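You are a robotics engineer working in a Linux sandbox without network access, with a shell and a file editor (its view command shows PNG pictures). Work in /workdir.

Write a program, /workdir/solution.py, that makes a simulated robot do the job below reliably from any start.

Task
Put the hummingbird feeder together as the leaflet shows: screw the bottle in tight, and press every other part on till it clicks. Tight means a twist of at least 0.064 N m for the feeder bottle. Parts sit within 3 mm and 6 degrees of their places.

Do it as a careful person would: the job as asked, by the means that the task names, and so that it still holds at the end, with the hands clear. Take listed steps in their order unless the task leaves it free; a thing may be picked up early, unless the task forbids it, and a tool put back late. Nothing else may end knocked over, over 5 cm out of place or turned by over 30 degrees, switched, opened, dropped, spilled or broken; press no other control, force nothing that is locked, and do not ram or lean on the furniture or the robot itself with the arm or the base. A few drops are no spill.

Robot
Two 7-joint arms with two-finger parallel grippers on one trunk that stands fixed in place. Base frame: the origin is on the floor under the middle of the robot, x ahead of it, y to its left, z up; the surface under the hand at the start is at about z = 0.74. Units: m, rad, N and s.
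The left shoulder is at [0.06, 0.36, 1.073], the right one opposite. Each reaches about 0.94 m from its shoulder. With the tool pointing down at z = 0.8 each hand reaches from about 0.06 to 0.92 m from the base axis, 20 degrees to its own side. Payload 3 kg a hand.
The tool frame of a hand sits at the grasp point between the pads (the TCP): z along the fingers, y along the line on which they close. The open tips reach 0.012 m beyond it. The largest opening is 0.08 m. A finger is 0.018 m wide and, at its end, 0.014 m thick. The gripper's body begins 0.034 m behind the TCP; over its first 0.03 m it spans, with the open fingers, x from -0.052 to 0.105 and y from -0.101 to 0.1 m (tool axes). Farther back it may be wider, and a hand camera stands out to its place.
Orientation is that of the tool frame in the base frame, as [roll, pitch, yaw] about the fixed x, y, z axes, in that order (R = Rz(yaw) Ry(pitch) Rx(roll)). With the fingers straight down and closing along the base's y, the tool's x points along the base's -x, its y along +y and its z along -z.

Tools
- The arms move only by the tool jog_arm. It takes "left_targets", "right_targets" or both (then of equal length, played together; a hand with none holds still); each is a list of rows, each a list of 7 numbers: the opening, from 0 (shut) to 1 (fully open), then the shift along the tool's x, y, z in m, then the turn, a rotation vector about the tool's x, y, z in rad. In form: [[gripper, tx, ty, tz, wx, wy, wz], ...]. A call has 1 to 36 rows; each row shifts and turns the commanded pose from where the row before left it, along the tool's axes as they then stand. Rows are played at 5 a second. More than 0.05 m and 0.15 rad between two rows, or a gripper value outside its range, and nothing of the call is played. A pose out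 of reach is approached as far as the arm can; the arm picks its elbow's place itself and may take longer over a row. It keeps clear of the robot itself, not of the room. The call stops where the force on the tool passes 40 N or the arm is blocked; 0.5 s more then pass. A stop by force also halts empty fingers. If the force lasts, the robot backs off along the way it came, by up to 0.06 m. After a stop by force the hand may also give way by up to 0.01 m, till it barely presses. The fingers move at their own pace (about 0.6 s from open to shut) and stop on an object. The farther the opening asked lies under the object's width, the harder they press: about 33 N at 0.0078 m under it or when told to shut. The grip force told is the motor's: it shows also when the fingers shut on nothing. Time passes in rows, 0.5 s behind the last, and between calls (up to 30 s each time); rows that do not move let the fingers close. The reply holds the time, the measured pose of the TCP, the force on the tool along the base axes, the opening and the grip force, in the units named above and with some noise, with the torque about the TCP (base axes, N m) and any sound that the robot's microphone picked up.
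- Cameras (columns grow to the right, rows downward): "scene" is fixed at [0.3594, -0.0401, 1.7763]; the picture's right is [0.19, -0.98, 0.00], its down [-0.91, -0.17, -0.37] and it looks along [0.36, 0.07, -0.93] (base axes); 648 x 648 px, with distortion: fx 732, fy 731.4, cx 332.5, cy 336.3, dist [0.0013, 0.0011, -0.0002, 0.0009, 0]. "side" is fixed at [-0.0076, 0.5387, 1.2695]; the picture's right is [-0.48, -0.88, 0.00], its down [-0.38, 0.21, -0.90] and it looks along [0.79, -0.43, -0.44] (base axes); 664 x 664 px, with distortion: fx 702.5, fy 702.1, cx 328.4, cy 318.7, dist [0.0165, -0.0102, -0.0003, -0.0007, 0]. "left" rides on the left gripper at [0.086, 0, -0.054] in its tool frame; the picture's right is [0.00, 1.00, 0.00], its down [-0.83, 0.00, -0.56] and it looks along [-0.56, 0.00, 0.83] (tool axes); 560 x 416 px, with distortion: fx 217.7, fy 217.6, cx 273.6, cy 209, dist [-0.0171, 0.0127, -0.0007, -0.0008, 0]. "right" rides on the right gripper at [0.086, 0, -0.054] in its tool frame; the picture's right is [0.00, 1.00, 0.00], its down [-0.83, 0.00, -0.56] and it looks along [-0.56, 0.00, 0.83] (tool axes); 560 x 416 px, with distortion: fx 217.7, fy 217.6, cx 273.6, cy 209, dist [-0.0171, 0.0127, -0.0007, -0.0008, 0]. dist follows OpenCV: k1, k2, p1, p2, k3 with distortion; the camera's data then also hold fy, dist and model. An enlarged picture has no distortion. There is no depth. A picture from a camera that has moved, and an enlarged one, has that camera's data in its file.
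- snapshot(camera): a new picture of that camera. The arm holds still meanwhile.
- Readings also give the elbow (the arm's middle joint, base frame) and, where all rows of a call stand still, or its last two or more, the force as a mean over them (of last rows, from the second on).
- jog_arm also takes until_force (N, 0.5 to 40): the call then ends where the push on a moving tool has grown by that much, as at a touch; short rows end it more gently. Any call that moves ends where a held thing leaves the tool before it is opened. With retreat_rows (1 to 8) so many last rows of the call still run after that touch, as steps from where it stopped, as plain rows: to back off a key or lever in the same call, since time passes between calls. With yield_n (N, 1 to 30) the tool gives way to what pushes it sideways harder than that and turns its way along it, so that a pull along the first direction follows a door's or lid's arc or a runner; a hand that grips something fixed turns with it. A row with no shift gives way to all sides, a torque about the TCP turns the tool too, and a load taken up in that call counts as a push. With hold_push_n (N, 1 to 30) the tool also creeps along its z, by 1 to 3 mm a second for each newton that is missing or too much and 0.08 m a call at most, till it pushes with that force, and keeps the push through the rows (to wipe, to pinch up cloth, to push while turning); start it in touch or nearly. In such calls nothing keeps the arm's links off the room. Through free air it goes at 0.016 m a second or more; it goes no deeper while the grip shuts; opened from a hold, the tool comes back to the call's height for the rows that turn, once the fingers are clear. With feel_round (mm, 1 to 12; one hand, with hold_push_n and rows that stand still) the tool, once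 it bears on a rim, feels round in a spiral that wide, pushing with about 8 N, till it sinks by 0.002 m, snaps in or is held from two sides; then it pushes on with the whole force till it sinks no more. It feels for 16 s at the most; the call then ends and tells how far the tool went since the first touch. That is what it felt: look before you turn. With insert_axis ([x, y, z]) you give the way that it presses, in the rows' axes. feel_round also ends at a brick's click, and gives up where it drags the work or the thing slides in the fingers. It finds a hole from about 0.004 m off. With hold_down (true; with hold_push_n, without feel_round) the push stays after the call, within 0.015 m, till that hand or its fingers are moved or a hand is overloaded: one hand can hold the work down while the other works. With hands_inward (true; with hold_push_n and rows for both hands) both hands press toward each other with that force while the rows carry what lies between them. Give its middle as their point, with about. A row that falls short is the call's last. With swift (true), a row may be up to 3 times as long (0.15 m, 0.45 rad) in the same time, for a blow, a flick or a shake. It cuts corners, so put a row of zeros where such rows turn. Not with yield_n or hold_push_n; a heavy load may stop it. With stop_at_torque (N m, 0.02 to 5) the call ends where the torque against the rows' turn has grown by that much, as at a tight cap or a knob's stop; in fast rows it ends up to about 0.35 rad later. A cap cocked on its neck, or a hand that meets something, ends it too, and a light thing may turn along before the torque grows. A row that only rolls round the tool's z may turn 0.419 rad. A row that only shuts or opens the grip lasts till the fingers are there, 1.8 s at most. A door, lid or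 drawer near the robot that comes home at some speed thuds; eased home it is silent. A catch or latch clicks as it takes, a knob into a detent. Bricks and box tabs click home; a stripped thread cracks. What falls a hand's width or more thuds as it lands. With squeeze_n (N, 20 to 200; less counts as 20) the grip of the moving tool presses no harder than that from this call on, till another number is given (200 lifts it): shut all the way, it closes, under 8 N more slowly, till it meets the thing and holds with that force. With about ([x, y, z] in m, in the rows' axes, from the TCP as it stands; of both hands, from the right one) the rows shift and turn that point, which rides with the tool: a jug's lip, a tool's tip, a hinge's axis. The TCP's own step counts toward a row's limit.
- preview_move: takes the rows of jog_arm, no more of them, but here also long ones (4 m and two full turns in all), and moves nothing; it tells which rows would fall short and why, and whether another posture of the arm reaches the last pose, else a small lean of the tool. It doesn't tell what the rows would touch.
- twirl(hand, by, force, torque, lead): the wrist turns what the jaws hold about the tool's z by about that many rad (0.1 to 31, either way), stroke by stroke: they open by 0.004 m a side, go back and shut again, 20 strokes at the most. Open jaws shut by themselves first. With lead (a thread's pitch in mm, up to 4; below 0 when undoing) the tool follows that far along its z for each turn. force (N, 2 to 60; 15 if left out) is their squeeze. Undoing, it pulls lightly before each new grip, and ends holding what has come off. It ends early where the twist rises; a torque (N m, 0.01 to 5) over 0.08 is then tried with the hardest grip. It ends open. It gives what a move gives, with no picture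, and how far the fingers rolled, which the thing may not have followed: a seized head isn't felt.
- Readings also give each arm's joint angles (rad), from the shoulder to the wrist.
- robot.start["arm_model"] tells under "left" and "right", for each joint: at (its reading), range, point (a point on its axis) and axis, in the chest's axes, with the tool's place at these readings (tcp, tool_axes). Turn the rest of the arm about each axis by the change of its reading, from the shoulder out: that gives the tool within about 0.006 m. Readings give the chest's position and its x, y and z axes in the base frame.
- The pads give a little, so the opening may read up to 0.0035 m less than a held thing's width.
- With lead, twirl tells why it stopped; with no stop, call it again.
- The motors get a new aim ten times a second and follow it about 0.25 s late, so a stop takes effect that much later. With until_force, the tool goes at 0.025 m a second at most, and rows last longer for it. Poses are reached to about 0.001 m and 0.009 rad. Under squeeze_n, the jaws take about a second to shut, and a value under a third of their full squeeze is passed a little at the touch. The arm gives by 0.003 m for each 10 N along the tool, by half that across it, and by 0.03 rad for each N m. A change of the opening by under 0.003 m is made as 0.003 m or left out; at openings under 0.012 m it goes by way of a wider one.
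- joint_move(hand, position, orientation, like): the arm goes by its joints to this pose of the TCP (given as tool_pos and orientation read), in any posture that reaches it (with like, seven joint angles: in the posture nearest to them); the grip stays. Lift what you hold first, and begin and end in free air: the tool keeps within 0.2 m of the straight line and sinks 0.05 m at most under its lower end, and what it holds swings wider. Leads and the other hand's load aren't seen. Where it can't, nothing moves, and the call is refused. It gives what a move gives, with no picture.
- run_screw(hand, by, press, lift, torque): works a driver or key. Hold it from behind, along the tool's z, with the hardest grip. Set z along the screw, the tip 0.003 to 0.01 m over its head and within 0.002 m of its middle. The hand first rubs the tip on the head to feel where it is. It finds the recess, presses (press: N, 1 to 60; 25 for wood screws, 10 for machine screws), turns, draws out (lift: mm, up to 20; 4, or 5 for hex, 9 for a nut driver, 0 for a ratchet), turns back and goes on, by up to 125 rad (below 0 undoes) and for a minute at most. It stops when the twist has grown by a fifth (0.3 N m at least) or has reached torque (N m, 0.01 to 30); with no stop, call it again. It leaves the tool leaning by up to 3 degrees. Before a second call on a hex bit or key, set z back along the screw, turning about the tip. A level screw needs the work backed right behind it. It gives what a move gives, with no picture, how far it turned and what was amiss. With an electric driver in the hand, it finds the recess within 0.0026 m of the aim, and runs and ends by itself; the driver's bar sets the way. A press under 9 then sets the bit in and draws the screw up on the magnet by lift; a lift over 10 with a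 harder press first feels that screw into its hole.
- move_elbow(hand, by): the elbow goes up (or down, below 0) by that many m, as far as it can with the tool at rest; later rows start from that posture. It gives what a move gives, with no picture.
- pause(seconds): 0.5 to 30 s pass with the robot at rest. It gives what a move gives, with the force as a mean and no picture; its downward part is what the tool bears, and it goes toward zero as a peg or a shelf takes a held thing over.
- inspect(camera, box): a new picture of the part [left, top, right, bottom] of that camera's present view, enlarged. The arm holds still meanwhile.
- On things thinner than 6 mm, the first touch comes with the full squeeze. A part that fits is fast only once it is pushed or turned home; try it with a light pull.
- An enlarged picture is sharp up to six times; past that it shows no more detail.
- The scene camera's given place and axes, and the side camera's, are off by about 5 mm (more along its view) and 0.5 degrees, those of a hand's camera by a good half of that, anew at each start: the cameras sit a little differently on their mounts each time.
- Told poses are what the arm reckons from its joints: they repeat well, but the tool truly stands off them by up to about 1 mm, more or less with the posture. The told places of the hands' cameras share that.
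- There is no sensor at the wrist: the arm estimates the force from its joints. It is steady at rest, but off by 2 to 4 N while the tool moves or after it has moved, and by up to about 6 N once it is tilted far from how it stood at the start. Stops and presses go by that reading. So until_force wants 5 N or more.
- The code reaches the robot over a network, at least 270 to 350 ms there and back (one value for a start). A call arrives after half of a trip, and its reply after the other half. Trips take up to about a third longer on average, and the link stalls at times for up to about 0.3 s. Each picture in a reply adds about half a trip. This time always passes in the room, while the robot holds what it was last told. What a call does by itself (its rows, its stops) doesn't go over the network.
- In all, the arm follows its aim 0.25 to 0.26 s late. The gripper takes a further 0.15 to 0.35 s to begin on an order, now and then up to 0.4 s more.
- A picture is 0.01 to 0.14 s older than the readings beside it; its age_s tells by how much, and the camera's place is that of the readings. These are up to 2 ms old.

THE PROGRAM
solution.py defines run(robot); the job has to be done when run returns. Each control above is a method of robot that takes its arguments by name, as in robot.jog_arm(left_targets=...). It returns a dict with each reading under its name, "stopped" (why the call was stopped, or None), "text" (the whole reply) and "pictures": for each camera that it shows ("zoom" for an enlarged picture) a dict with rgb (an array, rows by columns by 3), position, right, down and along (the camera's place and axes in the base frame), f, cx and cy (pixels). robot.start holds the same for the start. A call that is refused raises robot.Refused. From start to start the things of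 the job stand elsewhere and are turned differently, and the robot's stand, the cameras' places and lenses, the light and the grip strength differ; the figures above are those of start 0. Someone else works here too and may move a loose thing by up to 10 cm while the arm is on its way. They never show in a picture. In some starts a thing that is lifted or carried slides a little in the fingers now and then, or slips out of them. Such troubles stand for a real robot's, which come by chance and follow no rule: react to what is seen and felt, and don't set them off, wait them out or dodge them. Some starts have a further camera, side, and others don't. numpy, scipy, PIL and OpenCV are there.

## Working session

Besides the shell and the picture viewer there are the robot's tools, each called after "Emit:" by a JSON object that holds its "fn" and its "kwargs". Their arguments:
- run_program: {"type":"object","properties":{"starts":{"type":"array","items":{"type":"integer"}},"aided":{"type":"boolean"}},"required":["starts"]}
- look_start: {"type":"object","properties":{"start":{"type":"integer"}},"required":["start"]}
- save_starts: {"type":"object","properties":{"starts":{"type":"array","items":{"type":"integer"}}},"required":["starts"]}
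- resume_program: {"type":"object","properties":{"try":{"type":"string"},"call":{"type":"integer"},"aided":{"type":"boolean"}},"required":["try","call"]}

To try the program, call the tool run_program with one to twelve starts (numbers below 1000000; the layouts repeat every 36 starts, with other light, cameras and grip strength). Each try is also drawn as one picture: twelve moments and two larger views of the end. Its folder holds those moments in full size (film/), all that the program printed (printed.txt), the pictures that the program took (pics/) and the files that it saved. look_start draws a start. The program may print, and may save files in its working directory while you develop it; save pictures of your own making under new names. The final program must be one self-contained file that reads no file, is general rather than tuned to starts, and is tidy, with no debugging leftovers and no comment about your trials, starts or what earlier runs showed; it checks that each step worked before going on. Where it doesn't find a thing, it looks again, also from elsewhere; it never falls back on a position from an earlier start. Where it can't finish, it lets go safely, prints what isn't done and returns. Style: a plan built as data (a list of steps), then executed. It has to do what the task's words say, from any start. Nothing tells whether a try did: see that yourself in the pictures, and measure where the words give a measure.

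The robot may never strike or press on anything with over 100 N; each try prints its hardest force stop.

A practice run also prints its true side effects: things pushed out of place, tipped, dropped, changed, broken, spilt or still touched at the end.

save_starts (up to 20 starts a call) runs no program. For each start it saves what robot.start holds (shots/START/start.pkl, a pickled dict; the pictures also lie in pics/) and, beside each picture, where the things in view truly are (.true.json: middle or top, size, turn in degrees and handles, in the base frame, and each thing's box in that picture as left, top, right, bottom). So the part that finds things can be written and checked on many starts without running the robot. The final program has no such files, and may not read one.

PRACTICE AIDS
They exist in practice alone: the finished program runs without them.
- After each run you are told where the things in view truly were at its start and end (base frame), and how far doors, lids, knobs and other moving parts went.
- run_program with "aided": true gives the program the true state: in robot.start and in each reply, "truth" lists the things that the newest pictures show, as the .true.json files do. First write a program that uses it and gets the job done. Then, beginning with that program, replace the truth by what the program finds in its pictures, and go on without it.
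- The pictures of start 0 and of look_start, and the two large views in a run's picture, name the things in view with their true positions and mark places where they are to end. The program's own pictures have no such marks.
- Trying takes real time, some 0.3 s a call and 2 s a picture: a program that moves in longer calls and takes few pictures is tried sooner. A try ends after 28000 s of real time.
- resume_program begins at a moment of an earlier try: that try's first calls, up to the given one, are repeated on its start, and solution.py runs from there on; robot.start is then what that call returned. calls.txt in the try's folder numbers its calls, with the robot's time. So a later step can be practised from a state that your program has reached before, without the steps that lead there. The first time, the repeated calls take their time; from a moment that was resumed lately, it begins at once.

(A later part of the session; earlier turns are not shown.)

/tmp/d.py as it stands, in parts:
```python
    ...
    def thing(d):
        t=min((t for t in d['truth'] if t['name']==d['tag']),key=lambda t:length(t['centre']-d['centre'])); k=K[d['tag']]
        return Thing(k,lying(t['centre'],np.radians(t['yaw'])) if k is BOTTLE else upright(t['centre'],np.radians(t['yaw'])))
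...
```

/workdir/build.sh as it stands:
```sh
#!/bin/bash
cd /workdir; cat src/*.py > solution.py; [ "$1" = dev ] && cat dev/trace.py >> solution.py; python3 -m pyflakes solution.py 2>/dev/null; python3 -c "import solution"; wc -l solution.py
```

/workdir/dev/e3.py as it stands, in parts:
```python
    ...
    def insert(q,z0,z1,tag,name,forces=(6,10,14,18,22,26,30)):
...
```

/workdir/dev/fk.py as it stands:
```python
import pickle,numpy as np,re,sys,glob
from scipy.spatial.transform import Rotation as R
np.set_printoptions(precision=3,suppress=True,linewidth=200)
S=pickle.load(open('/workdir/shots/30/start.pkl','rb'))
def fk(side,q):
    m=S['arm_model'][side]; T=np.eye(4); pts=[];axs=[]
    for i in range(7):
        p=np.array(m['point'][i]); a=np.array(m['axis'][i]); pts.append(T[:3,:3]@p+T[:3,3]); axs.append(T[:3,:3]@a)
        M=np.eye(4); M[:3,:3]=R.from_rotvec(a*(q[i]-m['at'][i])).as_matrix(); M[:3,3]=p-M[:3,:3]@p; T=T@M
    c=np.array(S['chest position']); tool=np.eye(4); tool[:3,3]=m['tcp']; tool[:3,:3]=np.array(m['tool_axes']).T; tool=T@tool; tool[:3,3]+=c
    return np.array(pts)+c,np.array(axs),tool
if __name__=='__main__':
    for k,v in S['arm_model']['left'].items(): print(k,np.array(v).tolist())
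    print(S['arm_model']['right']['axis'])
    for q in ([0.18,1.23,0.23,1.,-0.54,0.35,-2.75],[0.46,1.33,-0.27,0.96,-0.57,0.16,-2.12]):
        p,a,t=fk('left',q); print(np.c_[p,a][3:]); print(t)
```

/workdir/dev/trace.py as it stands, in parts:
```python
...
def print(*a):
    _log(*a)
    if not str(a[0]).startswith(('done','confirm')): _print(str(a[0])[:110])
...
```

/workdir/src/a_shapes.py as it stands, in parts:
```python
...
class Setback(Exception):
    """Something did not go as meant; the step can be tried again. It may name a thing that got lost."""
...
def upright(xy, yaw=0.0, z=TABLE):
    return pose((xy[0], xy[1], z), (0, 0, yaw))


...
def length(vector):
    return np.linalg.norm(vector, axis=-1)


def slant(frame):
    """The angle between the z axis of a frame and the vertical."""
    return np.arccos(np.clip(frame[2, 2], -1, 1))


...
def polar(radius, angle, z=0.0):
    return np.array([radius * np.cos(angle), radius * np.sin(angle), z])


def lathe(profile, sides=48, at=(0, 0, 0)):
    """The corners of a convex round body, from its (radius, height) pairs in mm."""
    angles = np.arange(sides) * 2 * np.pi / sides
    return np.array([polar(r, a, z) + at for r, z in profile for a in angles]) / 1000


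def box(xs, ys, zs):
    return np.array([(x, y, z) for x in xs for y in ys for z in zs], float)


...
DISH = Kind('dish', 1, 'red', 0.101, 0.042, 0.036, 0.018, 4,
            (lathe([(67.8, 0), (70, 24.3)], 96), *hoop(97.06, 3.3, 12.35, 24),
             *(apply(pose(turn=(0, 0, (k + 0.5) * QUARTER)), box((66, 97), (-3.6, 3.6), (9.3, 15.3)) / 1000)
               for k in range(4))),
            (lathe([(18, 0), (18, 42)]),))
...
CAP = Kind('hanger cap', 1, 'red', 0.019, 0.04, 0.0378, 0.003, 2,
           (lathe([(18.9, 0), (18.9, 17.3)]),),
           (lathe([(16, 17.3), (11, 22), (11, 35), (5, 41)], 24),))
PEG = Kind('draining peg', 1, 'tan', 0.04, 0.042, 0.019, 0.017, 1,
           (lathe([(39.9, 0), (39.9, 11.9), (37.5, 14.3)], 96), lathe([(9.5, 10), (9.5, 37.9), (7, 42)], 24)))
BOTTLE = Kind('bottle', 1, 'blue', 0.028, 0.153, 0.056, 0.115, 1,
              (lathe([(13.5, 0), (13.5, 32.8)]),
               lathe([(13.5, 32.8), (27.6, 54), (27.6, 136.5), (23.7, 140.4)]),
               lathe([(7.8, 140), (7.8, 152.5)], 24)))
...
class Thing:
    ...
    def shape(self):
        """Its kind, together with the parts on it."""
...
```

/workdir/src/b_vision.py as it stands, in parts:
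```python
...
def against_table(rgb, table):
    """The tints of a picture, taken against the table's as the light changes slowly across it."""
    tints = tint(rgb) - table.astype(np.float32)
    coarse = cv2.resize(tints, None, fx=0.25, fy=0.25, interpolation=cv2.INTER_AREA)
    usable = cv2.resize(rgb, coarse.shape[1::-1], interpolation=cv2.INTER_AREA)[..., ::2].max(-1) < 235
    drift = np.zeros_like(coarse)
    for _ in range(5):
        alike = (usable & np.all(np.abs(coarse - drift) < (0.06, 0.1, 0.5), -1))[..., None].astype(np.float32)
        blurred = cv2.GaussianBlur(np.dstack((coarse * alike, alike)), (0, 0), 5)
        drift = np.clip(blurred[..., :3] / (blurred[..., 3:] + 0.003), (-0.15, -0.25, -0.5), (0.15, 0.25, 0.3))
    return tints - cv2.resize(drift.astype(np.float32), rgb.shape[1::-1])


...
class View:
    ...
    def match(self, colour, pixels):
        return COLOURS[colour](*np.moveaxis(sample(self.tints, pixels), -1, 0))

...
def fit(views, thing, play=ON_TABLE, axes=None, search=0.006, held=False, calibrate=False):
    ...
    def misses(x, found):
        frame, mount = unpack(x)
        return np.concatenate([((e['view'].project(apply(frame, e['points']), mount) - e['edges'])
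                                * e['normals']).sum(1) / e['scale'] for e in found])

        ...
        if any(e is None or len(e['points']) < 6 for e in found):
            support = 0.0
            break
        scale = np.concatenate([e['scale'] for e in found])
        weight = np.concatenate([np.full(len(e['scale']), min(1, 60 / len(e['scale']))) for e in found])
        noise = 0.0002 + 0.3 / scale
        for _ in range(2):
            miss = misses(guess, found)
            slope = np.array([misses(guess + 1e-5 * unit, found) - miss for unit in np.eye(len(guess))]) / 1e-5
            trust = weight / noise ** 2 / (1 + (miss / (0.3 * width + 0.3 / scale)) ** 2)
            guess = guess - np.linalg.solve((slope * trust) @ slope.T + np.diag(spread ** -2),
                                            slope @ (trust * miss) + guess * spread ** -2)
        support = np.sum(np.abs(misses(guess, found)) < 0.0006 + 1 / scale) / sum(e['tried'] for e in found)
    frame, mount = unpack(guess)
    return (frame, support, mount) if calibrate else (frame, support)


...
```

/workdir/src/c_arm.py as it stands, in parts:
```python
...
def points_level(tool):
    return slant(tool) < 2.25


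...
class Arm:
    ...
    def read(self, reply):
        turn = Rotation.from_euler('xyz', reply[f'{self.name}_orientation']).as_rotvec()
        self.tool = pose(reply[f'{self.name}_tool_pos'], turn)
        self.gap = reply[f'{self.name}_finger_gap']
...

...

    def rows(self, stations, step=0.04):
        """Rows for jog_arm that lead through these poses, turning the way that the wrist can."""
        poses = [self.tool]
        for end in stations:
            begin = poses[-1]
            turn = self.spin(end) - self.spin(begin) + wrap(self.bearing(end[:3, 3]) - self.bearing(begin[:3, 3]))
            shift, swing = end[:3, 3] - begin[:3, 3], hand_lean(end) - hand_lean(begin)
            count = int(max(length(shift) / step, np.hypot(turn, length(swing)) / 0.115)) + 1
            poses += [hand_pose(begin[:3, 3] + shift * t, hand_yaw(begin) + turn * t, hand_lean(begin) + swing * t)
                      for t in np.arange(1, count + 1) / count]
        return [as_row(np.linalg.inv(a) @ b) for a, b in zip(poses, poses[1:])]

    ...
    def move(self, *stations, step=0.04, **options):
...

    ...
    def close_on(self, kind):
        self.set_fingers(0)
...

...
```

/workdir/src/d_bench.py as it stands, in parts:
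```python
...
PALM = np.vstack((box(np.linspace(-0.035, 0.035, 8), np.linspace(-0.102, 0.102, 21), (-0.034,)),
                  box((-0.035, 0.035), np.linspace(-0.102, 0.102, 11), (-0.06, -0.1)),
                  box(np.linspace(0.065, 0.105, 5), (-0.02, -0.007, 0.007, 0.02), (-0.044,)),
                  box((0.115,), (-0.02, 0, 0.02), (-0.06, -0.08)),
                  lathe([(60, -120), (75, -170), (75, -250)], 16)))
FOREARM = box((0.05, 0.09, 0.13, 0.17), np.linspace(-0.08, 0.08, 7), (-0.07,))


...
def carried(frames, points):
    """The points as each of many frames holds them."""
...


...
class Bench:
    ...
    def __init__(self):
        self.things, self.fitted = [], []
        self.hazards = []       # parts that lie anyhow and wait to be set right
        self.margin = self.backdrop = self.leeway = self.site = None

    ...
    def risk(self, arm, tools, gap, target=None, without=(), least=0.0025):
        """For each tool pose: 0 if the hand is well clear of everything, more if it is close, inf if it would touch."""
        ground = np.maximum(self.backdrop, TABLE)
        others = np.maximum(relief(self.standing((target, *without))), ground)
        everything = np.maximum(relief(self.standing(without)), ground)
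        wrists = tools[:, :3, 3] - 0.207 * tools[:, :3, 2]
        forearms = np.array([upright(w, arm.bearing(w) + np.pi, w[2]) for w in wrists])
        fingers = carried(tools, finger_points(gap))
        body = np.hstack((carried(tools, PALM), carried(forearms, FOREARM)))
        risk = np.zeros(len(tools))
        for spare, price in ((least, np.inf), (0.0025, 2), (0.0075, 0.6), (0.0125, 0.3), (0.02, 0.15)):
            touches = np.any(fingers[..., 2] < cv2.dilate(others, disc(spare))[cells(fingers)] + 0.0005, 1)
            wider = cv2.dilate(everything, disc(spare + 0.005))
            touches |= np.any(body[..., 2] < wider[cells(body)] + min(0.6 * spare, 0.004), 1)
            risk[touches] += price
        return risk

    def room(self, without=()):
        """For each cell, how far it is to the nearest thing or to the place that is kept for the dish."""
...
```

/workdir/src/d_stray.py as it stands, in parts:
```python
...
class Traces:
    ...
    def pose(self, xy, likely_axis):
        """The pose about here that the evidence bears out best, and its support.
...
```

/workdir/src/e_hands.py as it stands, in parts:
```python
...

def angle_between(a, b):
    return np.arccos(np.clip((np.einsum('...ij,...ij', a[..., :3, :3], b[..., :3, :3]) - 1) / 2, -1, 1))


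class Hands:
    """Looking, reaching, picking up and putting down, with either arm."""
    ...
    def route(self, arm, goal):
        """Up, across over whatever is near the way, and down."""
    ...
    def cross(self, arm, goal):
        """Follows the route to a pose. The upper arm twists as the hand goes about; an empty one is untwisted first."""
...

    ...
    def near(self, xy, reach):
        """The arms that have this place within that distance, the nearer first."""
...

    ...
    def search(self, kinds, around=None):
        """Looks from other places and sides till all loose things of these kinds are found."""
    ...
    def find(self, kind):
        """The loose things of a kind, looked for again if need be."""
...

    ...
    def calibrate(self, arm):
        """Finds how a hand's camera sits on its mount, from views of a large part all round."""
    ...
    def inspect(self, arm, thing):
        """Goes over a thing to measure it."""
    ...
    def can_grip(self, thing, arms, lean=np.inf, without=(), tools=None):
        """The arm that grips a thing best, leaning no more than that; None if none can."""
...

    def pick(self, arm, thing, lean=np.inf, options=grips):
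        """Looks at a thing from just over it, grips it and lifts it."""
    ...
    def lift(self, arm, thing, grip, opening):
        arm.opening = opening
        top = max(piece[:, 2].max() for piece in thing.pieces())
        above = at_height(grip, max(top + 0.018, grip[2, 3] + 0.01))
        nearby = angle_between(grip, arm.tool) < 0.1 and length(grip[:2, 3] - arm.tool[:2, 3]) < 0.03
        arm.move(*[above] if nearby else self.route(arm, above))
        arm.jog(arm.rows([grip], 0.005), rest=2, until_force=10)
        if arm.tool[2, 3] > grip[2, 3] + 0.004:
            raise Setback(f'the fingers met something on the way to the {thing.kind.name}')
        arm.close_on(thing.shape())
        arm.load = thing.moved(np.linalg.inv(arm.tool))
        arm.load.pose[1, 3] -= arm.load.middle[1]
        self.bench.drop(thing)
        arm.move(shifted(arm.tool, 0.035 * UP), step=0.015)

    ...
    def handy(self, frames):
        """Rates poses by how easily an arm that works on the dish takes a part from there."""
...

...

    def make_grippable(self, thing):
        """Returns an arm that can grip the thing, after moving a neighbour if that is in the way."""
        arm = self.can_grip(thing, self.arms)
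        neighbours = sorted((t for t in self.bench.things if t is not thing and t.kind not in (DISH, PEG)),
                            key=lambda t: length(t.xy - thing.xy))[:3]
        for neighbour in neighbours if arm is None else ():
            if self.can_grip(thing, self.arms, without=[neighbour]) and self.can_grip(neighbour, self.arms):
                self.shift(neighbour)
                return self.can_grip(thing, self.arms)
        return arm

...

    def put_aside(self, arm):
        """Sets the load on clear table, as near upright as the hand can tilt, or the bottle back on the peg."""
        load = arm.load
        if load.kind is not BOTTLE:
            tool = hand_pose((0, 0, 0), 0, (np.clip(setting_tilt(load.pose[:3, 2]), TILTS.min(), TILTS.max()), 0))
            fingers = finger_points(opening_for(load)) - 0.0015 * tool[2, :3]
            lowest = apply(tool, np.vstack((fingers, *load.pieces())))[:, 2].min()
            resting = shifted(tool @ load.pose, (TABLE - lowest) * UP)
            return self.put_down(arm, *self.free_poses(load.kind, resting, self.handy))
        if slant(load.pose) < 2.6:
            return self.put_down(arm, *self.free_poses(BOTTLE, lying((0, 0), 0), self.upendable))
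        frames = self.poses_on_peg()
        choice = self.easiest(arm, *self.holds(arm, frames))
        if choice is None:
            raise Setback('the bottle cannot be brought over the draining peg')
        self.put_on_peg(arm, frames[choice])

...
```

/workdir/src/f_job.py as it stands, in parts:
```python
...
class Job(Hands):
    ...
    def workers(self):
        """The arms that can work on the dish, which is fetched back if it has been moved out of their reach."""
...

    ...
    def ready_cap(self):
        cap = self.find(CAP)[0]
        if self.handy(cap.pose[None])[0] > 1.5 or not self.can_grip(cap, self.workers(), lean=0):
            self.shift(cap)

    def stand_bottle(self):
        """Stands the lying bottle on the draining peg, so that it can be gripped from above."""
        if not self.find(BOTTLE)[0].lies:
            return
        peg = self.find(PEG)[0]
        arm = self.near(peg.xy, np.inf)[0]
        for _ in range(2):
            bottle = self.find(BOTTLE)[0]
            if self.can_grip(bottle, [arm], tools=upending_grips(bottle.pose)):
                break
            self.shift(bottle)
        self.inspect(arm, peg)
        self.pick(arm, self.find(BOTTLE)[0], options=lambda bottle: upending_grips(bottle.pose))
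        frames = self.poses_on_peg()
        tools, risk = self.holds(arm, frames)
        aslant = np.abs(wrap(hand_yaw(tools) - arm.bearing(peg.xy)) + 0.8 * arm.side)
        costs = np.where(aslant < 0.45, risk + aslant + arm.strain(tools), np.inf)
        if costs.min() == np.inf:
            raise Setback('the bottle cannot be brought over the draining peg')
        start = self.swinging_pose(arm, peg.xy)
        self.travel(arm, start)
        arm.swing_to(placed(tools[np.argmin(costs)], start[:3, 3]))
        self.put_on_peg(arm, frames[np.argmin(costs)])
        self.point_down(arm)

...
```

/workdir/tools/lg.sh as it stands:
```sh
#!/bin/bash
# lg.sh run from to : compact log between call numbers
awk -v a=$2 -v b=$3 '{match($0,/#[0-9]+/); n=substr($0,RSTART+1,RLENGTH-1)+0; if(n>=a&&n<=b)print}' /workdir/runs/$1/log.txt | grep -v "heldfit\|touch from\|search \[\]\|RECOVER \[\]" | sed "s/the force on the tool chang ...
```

View /tmp/ov.png

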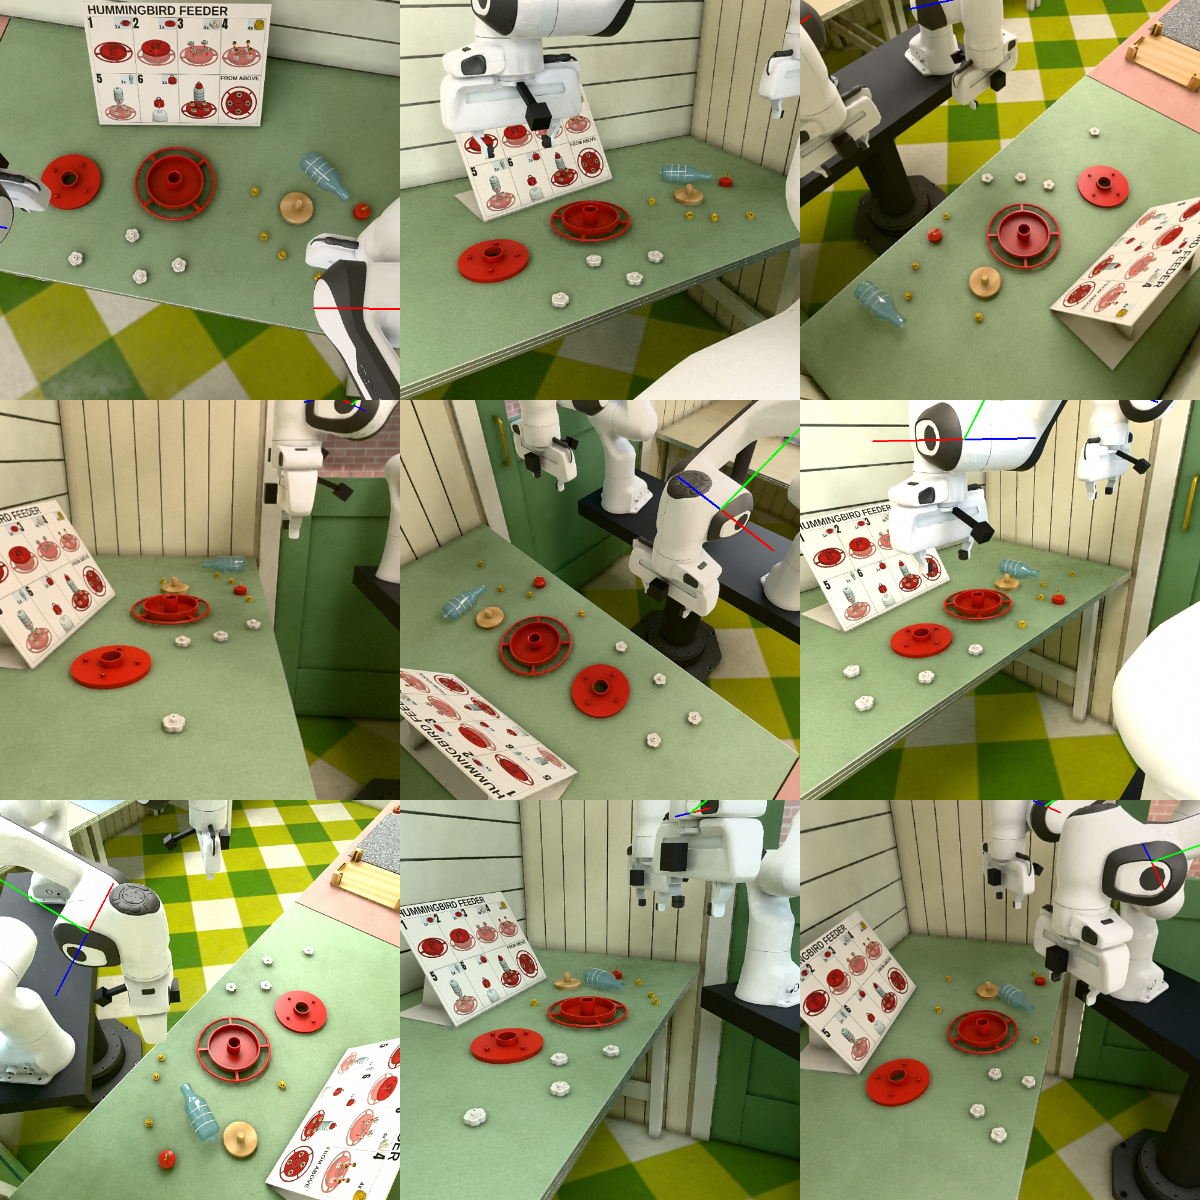

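```bash
cd /workdir; python3 - <<'E'
import sys; sys.path.insert(0,'tools'); from sub import sub
sub('src/c_arm.py',
("""    def rows(self, stations, step=0.04):
""","""    def forearms(self, tools, swivel):
        \"\"\"For each tool pose a frame in the wrist's hinge: x back along the forearm, z along the hinge, inward.

        The elbow is taken to be up, and swung aside so that the forearm heads that much off the arm's bearing.
        \"\"\"
        axis = tools[:, :3, 2]
        hinge = wrist = tools[:, :3, 3] - 0.207 * axis
        for _ in range(3):
            reach, bearing = hinge - self.shoulder, self.bearing(hinge)
            span = np.clip(length(reach), 0.2, 0.718)
            pitch = np.arcsin(reach[:, 2] / length(reach)) - np.arccos((0.0476 + span ** 2) / (0.7856 * span)) - 0.212
            along = polar(np.cos(pitch), bearing + swivel, np.sin(pitch)).T
            across = unit(np.cross(along, axis))
            across *= np.where(np.cross(reach, across)[:, 2:] < 0, -1, 1)
            hinge = wrist - 0.088 * np.cross(axis, across)
        return np.stack((-along, np.cross(along, across), -self.side * across, hinge), -1)

    def rows(self, stations, step=0.04):
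"""))
sub('src/a_shapes.py',
("""def slant(frame):
""","""def unit(vectors):
    return vectors / length(vectors)[..., None]


def slant(frame):
"""))
sub('src/b_vision.py',("misses(guess + 1e-5 * unit, found) - miss for unit in np.eye(len(guess))","misses(guess + 1e-5 * step, found) - miss for step in np.eye(len(guess))"))
sub('src/d_bench.py',
("""FOREARM = box((0.05, 0.09, 0.13, 0.17), np.linspace(-0.08, 0.08, 7), (-0.07,))
""","""FOREARM = np.vstack((lathe([(45, -50), (52, -15), (52, 20), (52, 55), (50, 90), (40, 115), (20, 128)], 12),
                     box((0.07, 0.11, 0.15), (-0.04, 0.04), np.linspace(-0.03, 0.11, 5))))
"""),
("""        wrists = tools[:, :3, 3] - 0.207 * tools[:, :3, 2]
        forearms = np.array([upright(w, arm.bearing(w) + np.pi, w[2]) for w in wrists])
""",""),
("""        body = np.hstack((carried(tools, PALM), carried(forearms, FOREARM)))
""","""        body = np.hstack((carried(tools, PALM), *(carried(arm.forearms(tools, s), FOREARM) for s in (-0.08, 0.08))))
"""))
E
./build.sh; cat > dev/t_fore.py <<'E'
import sys; sys.path.insert(0,'/workdir/dev')
from fk import fk,re,glob
from ov import *
np.set_printoptions(precision=3,suppress=True,linewidth=200)
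class A(Arm):
    def __init__(s,side): s.side=1 if side=='left' else -1; s.shoulder=np.array([0.06,0.36*s.side,1.073])
rows=[]
for f in sorted(glob.glob('/workdir/runs/0[23]*/arm.txt')):
    if f.split('/')[3]<'022': continue
    for l in open(f):
        m=re.match(r'(\d+) \S+ (\w) .* q \[(.*)\]',l)
        q=[float(x) for x in m[3].split()]; side='left' if m[2]=='l' else 'right'
        z=float(re.search(r'\[(.*?)\]',l)[1].split()[2])
        if z>0.9 or (q[5]>0.6 and abs(q[4])<0.4): continue
        p,a,t=fk(side,q); arm=A(side)
        back=a[4]*arm.side; n=-arm.side*a[5]; F=np.c_[back,np.cross(n,back),n,p[5]]
        true=carried(F[None],FOREARM)[0]; est=np.hstack([carried(arm.forearms(t[None],s),FOREARM) for s in (-0.08,0.08)])[0]
        rows.append((f.split('/')[3],m[1],side,q,points_level(t),true[:,2].min(),est[:,2].min()))
for lvl in (False,True):
    R=[r for r in rows if r[4]==lvl]; E=np.array([r[5:] for r in R]); print(lvl,len(R),np.percentile(E[:,1]-E[:,0],[0,1,5,50,95,99,100]))
    seen=set()
    for i in np.argsort(E.min(1))[:150]:
        if R[i][0] not in seen: print('  ',R[i][:4],E[i]); seen.add(R[i][0])
E
python3 dev/t_fore.py
```

```text
1946 solution.py
False 4471 [-0.108 -0.007 -0.002  0.     0.004  0.012  0.048]
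   ('028_start2', '681', 'right', [1.18, 1.25, -0.83, 2.0, 0.56, -0.13, -2.27]) [0.748 0.773]
   ('025_start17', '285', 'right', [-0.1, 1.46, 0.07, 0.74, -0.88, 0.21, -2.21]) [0.769 0.768]
   ('027_start5', '251', 'right', [0.25, 0.98, -0.74, 1.79, -1.79, 0.1, -0.38]) [0.884 0.776]
   ('030_start30', '291', 'left', [0.43, 1.34, -0.23, 0.93, -0.66, 0.17, -2.06]) [0.786 0.782]
   ('030_start28', '240', 'right', [-0.08, 1.44, 0.24, 0.81, -0.81, 0.21, -2.54]) [0.783 0.785]
   ('026_start23', '76', 'left', [0.3, 1.26, -0.42, 1.12, -0.68, 0.24, -1.72]) [0.793 0.792]
   ('025_start24', '174', 'right', [0.27, 1.4, 0.12, 0.82, -0.58, 0.38, -2.5]) [0.805 0.805]
   ('023_start15', '265', 'right', [0.09, 1.38, 0.06, 0.83, -0.64, 0.44, -2.27]) [0.805 0.805]
   ('028_start23', '299', 'left', [0.84, 0.64, -0.24, 2.05, -1.59, 0.57, -0.63]) [0.89  0.807]
   ('030_start29', '242', 'right', [0.35, 1.29, -0.04, 0.92, -0.73, 0.65, -1.74]) [0.822 0.82 ]
   ('028_start5', '90', 'right', [0.59, 1.0, -0.48, 1.62, -0.88, 0.59, -1.0]) [0.823 0.835]
   ('027_start2', '382', 'left', [0.72, 0.94, -0.48, 1.72, -0.86, 0.65, -0.93]) [0.833 0.845]
   ('025_start23', '139', 'left', [0.32, 1.35, 0.24, 0.83, -0.77, 0.65, -2.15]) [0.837 0.835]
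   ('030_start18', '283', 'right', [0.21, 1.33, 0.15, 0.88, -0.53, 0.5, -2.52]) [0.837 0.837]
   ('023_start9', '113', 'right', [0.03, 1.4, 0.52, 0.9, -0.74, 0.5, -2.96]) [0.837 0.842]
   ('027_start23', '612', 'left', [0.72, 0.93, -0.48, 1.72, -0.86, 0.64, -0.93]) [0.837 0.85 ]
   ('030_start31', '266', 'right', [0.01, 1.38, 0.34, 0.86, -0.48, 0.47, -3.03]) [0.842 0.845]
True 93 [-0.171 -0.17  -0.167 -0.16  -0.003  0.002  0.002]
   ('030_start18', '383', 'right', [0.04, 0.74, -0.04, 1.73, 1.81, 1.01, -2.43]) [0.936 0.774]
   ('023_start16', '344', 'right', [-0.26, 0.7, 0.17, 1.8, 1.76, 0.88, -2.49]) [0.943 0.777]
   ('029_start27', '149', 'right', [0.16, 0.74, -0.07, 1.73, 1.86, 0.94, -2.42]) [0.937 0.777]
   ('025_start20', '277', 'right', [-0.04, 0.73, 0.06, 1.74, 1.74, 0.95, -2.43]) [0.939 0.777]
   ('023_start1', '355', 'right', [-0.05, 0.74, 0.18, 1.73, 1.78, 0.83, -2.47]) [0.942 0.778]
   ('030_start29', '332', 'right', [0.14, 0.83, 0.1, 1.57, 1.68, 0.88, -2.35]) [0.934 0.778]
   ('023_start15', '311', 'right', [-0.04, 0.73, 0.07, 1.74, 1.73, 0.93, -2.42]) [0.94  0.778]
   ('025_start21', '284', 'right', [-0.05, 0.73, 0.08, 1.74, 1.72, 0.93, -2.42]) [0.94  0.779]
   ('025_start23', '269', 'right', [0.19, 0.73, -0.11, 1.74, 1.9, 0.97, -2.43]) [0.94  0.779]
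   ('022_start2', '54', 'right', [0.06, 0.76, 0.16, 1.69, 1.83, 0.77, -2.44]) [0.941 0.78 ]
   ('023_start13', '302', 'right', [-0.24, 0.57, 0.15, 2.02, 1.88, 0.92, -2.62]) [0.951 0.781]
   ('029_start29', '178', 'right', [0.14, 0.82, 0.12, 1.58, 1.68, 0.86, -2.35]) [0.937 0.782]
   ('025_start17', '309', 'right', [-0.22, 0.69, 0.12, 1.8, 1.77, 0.89, -2.46]) [0.947 0.782]
   ('029_start30', '178', 'right', [0.15, 0.86, 0.05, 1.5, 1.8, 0.8, -2.33]) [0.937 0.782]
   ('030_start27', '267', 'right', [0.16, 0.73, -0.07, 1.73, 1.86, 0.94, -2.43]) [0.942 0.783]
   ('025_start22', '319', 'right', [-0.16, 0.73, 0.21, 1.74, 1.67, 0.86, -2.44]) [0.946 0.784]
   ('030_start31', '322', 'right', [-0.06, 0.74, 0.2, 1.72, 1.74, 0.81, -2.43]) [0.946 0.785]
   ('025_start19', '325', 'right', [-0.04, 0.72, 0.07, 1.74, 1.72, 0.92, -2.4]) [0.945 0.785]
   ('030_start28', '293', 'right', [-0.18, 0.67, 0.22, 1.84, 1.69, 0.86, -2.48]) [0.951 0.787]
   ('023_start10', '389', 'right', [-0.11, 0.67, -0.0, 1.81, 1.79, 0.92, -2.43]) [0.952 0.792]
   ('025_start24', '336', 'right', [-0.32, 0.53, 0.16, 2.07, 1.94, 0.84, -2.6]) [0.959 0.793]
   ('030_start26', '332', 'right', [-0.02, 0.71, 0.05, 1.74, 1.69, 0.89, -2.37]) [0.95  0.796]
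   ('023_start9', '264', 'right', [-0.76, 0.36, -0.01, 2.37, 2.01, 1.0, -2.74]) [0.961 0.8  ]
   ('022_start9', '90', 'right', [-0.59, 0.36, -0.18, 2.37, 2.03, 1.05, -2.7]) [0.963 0.803]
   ('022_start12', '49', 'right', [-0.6, 0.25, -0.23, 2.59, 1.86, 1.18, -2.81]) [0.961 0.805]
   ('029_start28', '183', 'right', [-0.09, 0.53, 0.02, 1.98, 1.68, 0.99, -2.45]) [0.977 0.817]
   ('022_start14', '49', 'right', [0.02, 0.91, 0.22, 1.45, 1.54, 0.84, -2.3]) [0.93  0.909]
   ('023_start14', '299', 'right', [0.01, 0.91, 0.23, 1.45, 1.55, 0.85, -2.31]) [0.931 0.91 ]
   ('027_start5', '309', 'right', [0.74, 0.63, -0.26, 1.95, -1.35, 0.83, -0.71]) [0.911 0.912]
   ('030_start25', '359', 'right', [0.12, 0.74, 0.09, 1.69, 1.78, 0.74, -2.36]) [0.95  0.937]
```

```bash
cd /workdir; python3 - <<'E'
import sys; sys.path.insert(0,'tools'); from sub import sub
sub('src/c_arm.py',
("""            across = unit(np.cross(along, axis))
            across *= np.where(np.cross(reach, across)[:, 2:] < 0, -1, 1)
""","""            across = np.cross(along, axis)
            bent_back = (np.cross(reach, across)[:, 2] < 0) & (length(across) < 0.3)
            across /= (length(across) * np.where(bent_back, -1, 1))[:, None]
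"""))
sub('src/a_shapes.py',
("""def unit(vectors):
    return vectors / length(vectors)[..., None]


""","""def angle_between(a, b):
    return np.arccos(np.clip((np.einsum('...ij,...ij', a[..., :3, :3], b[..., :3, :3]) - 1) / 2, -1, 1))


"""))
sub('src/e_hands.py',
("""def angle_between(a, b):
    return np.arccos(np.clip((np.einsum('...ij,...ij', a[..., :3, :3], b[..., :3, :3]) - 1) / 2, -1, 1))


""",""),
("""        arm.move(*[above] if nearby else self.route(arm, above))
""","""        self.bench.bad_grips.append(grip)
        arm.move(*[above] if nearby else self.route(arm, above))
"""),
("""        arm.close_on(thing.shape())
        arm.load = thing""","""        arm.close_on(thing.shape())
        self.bench.bad_grips.pop()
        arm.load = thing"""))
sub('src/d_bench.py',
("""        self.margin = self.backdrop""","""        self.bad_grips = []     # tool poses in which a grip has failed
        self.margin = self.backdrop"""),
("""            risk[touches] += price
""","""            risk[touches] += price
        for grip in self.bad_grips:
            risk += 2 * (length(tools[:, :3, 3] - grip[:3, 3]) < 0.012) * (angle_between(tools, grip) < 0.2)
"""))
E
./build.sh; python3 dev/t_fore.py | head -28; tools/lg.sh 030_start18 150 330 140 | grep -E "setback|pick|put|done|tracked|search|preview" | head -50
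```

```text
1948 solution.py
False 4471 [-0.024 -0.007 -0.002  0.     0.004  0.013  0.138]
   ('028_start2', '681', 'right', [1.18, 1.25, -0.83, 2.0, 0.56, -0.13, -2.27]) [0.748 0.854]
   ('025_start17', '284', 'right', [-0.1, 1.46, 0.07, 0.74, -0.88, 0.21, -2.21]) [0.769 0.768]
   ('030_start30', '291', 'left', [0.43, 1.34, -0.23, 0.93, -0.66, 0.17, -2.06]) [0.786 0.782]
   ('030_start28', '240', 'right', [-0.08, 1.44, 0.24, 0.81, -0.81, 0.21, -2.54]) [0.783 0.785]
   ('026_start23', '76', 'left', [0.3, 1.26, -0.42, 1.12, -0.68, 0.24, -1.72]) [0.793 0.792]
   ('025_start24', '174', 'right', [0.27, 1.4, 0.12, 0.82, -0.58, 0.38, -2.5]) [0.805 0.805]
   ('023_start15', '265', 'right', [0.09, 1.38, 0.06, 0.83, -0.64, 0.44, -2.27]) [0.805 0.805]
   ('028_start23', '392', 'left', [0.74, 0.85, -0.36, 2.06, -0.47, -0.55, -2.59]) [0.809 0.806]
   ('030_start29', '242', 'right', [0.35, 1.29, -0.04, 0.92, -0.73, 0.65, -1.74]) [0.822 0.82 ]
   ('028_start5', '90', 'right', [0.59, 1.0, -0.48, 1.62, -0.88, 0.59, -1.0]) [0.823 0.835]
   ('027_start5', '471', 'right', [0.08, 1.32, 0.31, 1.02, -0.52, 0.24, -3.0]) [0.824 0.829]
   ('027_start2', '382', 'left', [0.72, 0.94, -0.48, 1.72, -0.86, 0.65, -0.93]) [0.833 0.845]
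   ('025_start23', '139', 'left', [0.32, 1.35, 0.24, 0.83, -0.77, 0.65, -2.15]) [0.837 0.835]
   ('030_start18', '282', 'right', [0.21, 1.33, 0.15, 0.88, -0.53, 0.5, -2.52]) [0.837 0.837]
   ('023_start9', '113', 'right', [0.03, 1.4, 0.52, 0.9, -0.74, 0.5, -2.96]) [0.837 0.842]
   ('027_start23', '613', 'left', [0.72, 0.93, -0.48, 1.72, -0.86, 0.64, -0.93]) [0.837 0.85 ]
   ('030_start31', '266', 'right', [0.01, 1.38, 0.34, 0.86, -0.48, 0.47, -3.03]) [0.842 0.845]
   ('023_start10', '301', 'right', [0.51, 0.87, -0.29, 1.8, -0.01, 0.2, 0.66]) [0.856 0.857]
True 93 [-0.003 -0.003 -0.002 -0.001  0.001  0.002  0.002]
   ('027_start5', '310', 'right', [0.74, 0.63, -0.26, 1.95, -1.35, 0.83, -0.71]) [0.911 0.912]
   ('022_start14', '49', 'right', [0.02, 0.91, 0.22, 1.45, 1.54, 0.84, -2.3]) [0.93  0.928]
   ('023_start14', '299', 'right', [0.01, 0.91, 0.23, 1.45, 1.55, 0.85, -2.31]) [0.931 0.928]
   ('030_start29', '333', 'right', [0.14, 0.83, 0.1, 1.57, 1.68, 0.88, -2.35]) [0.934 0.932]
   ('029_start30', '178', 'right', [0.15, 0.86, 0.05, 1.5, 1.8, 0.8, -2.33]) [0.937 0.935]
   ('029_start29', '178', 'right', [0.14, 0.82, 0.12, 1.58, 1.68, 0.86, -2.35]) [0.937 0.935]
   ('030_start18', '384', 'right', [0.04, 0.74, -0.04, 1.73, 1.8, 1.01, -2.43]) [0.936 0.936]
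   ('029_start27', '150', 'right', [0.16, 0.74, -0.07, 1.73, 1.86, 0.94, -2.42]) [0.937 0.936]
#155] done: press flower 4 on
#155] pick right bee guard [ 0.6625 -0.2075]
#161] setback (press bee guard 1 on): the bee guard is not as it was
#176] tracked bee guard RESTS 0.0 err=[-4. -0.5] z=[0.74, 0.756] tilt=0
#176] pick right bee guard [ 0.7375 -0.3575]
#181] setback (press bee guard 1 on): no way to grip the bee guard
#182] pick right bee guard [ 0.71 -0.1675]
#201] done: press bee guard 1 on
#201] pick right bee guard [ 0.7391 -0.3575]
#204] setback (press bee guard 2 on): no way to grip the bee guard
#205] pick right bottle [ 0.6567 -0.3775]
#222] put bottle [ 0.62 -0.33]
#222] pick right bee guard [ 0.7389 -0.358 ]
#235] put bee guard [ 0.7392 -0.3495]
#235] pick right bee guard [ 0.7392 -0.3495]
#256] done: press bee guard 2 on
#259] setback (press bee guard 3 on): the bee guard is not as it was
#276] tracked bee guard RESTS 0.0 err=[-104. -32.5] z=[0.74, 0.756] tilt=0
#276] pick right bee guard [ 0.8725 -0.1175]
#289] put bee guard [ 0.72 -0.39]
#289] pick right bee guard [ 0.72 -0.39]
#309] done: press bee guard 3 on
#309] pick right bee guard [ 0.875 -0.2375]
#324] put bee guard [ 0.7204 -0.3702]
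#324] pick right bee guard [ 0.7204 -0.3702]
```

```bash
cd /workdir; python3 - <<'E'
import sys; sys.path.insert(0,'tools'); from sub import sub
sub('src/c_arm.py',("(length(across) < 0.3)","(length(across) < 0.6)"))
s=open('src/e_hands.py').read()
a=s.index("    def make_grippable(self, thing):"); b=s.index("    def put_aside(self, arm):")
s=s[:a]+'''    def first_to_move(self, thing):
        """The thing, if an arm can grip it; else a neighbour that is in the way and can be gripped; else None."""
        neighbours = sorted((t for t in self.bench.things if t.kind not in (DISH, PEG) or t is thing),
                            key=lambda t: length(t.xy - thing.xy))
        for part in neighbours[:4]:
            if self.can_grip(thing, self.arms, without=[part]) and self.can_grip(part, self.arms):
                return part
        return None

    def shift(self, thing):
        """Moves a loose part to a clear and handy place or, to begin with, what keeps the fingers from it."""
        if not self.first_to_move(thing):
            nearest = self.near(thing.xy, np.inf)[0]
            self.calibrate(nearest)
            self.inspect(nearest, thing)
        part = self.first_to_move(thing)
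        if not part:
            raise Setback(f'the {thing.kind.name} is out of reach')
        arm = self.can_grip(part, self.arms)
        self.pick(arm, part)
        self.put_aside(arm)

'''+s[b:]
open('src/e_hands.py','w').write(s)
sub('src/f_job.py',
("""        for _ in range(3):
            things = self.find(kind)""","""        for _ in range(5):
            things = self.find(kind)"""),
("""        cap = self.find(CAP)[0]
        if self.handy(cap.pose[None])[0] > 1.5 or not self.can_grip(cap, self.workers(), lean=0):
            self.shift(cap)
""","""        for _ in range(2):
            cap = self.find(CAP)[0]
            if self.handy(cap.pose[None])[0] < 1.5 and self.can_grip(cap, self.workers(), lean=0):
                break
            self.shift(cap)
"""),
("""        for _ in range(2):
            bottle = self.find(BOTTLE)[0]""","""        for _ in range(3):
            bottle = self.find(BOTTLE)[0]"""))
E
./build.sh dev
```

```text
2033 solution.py
```

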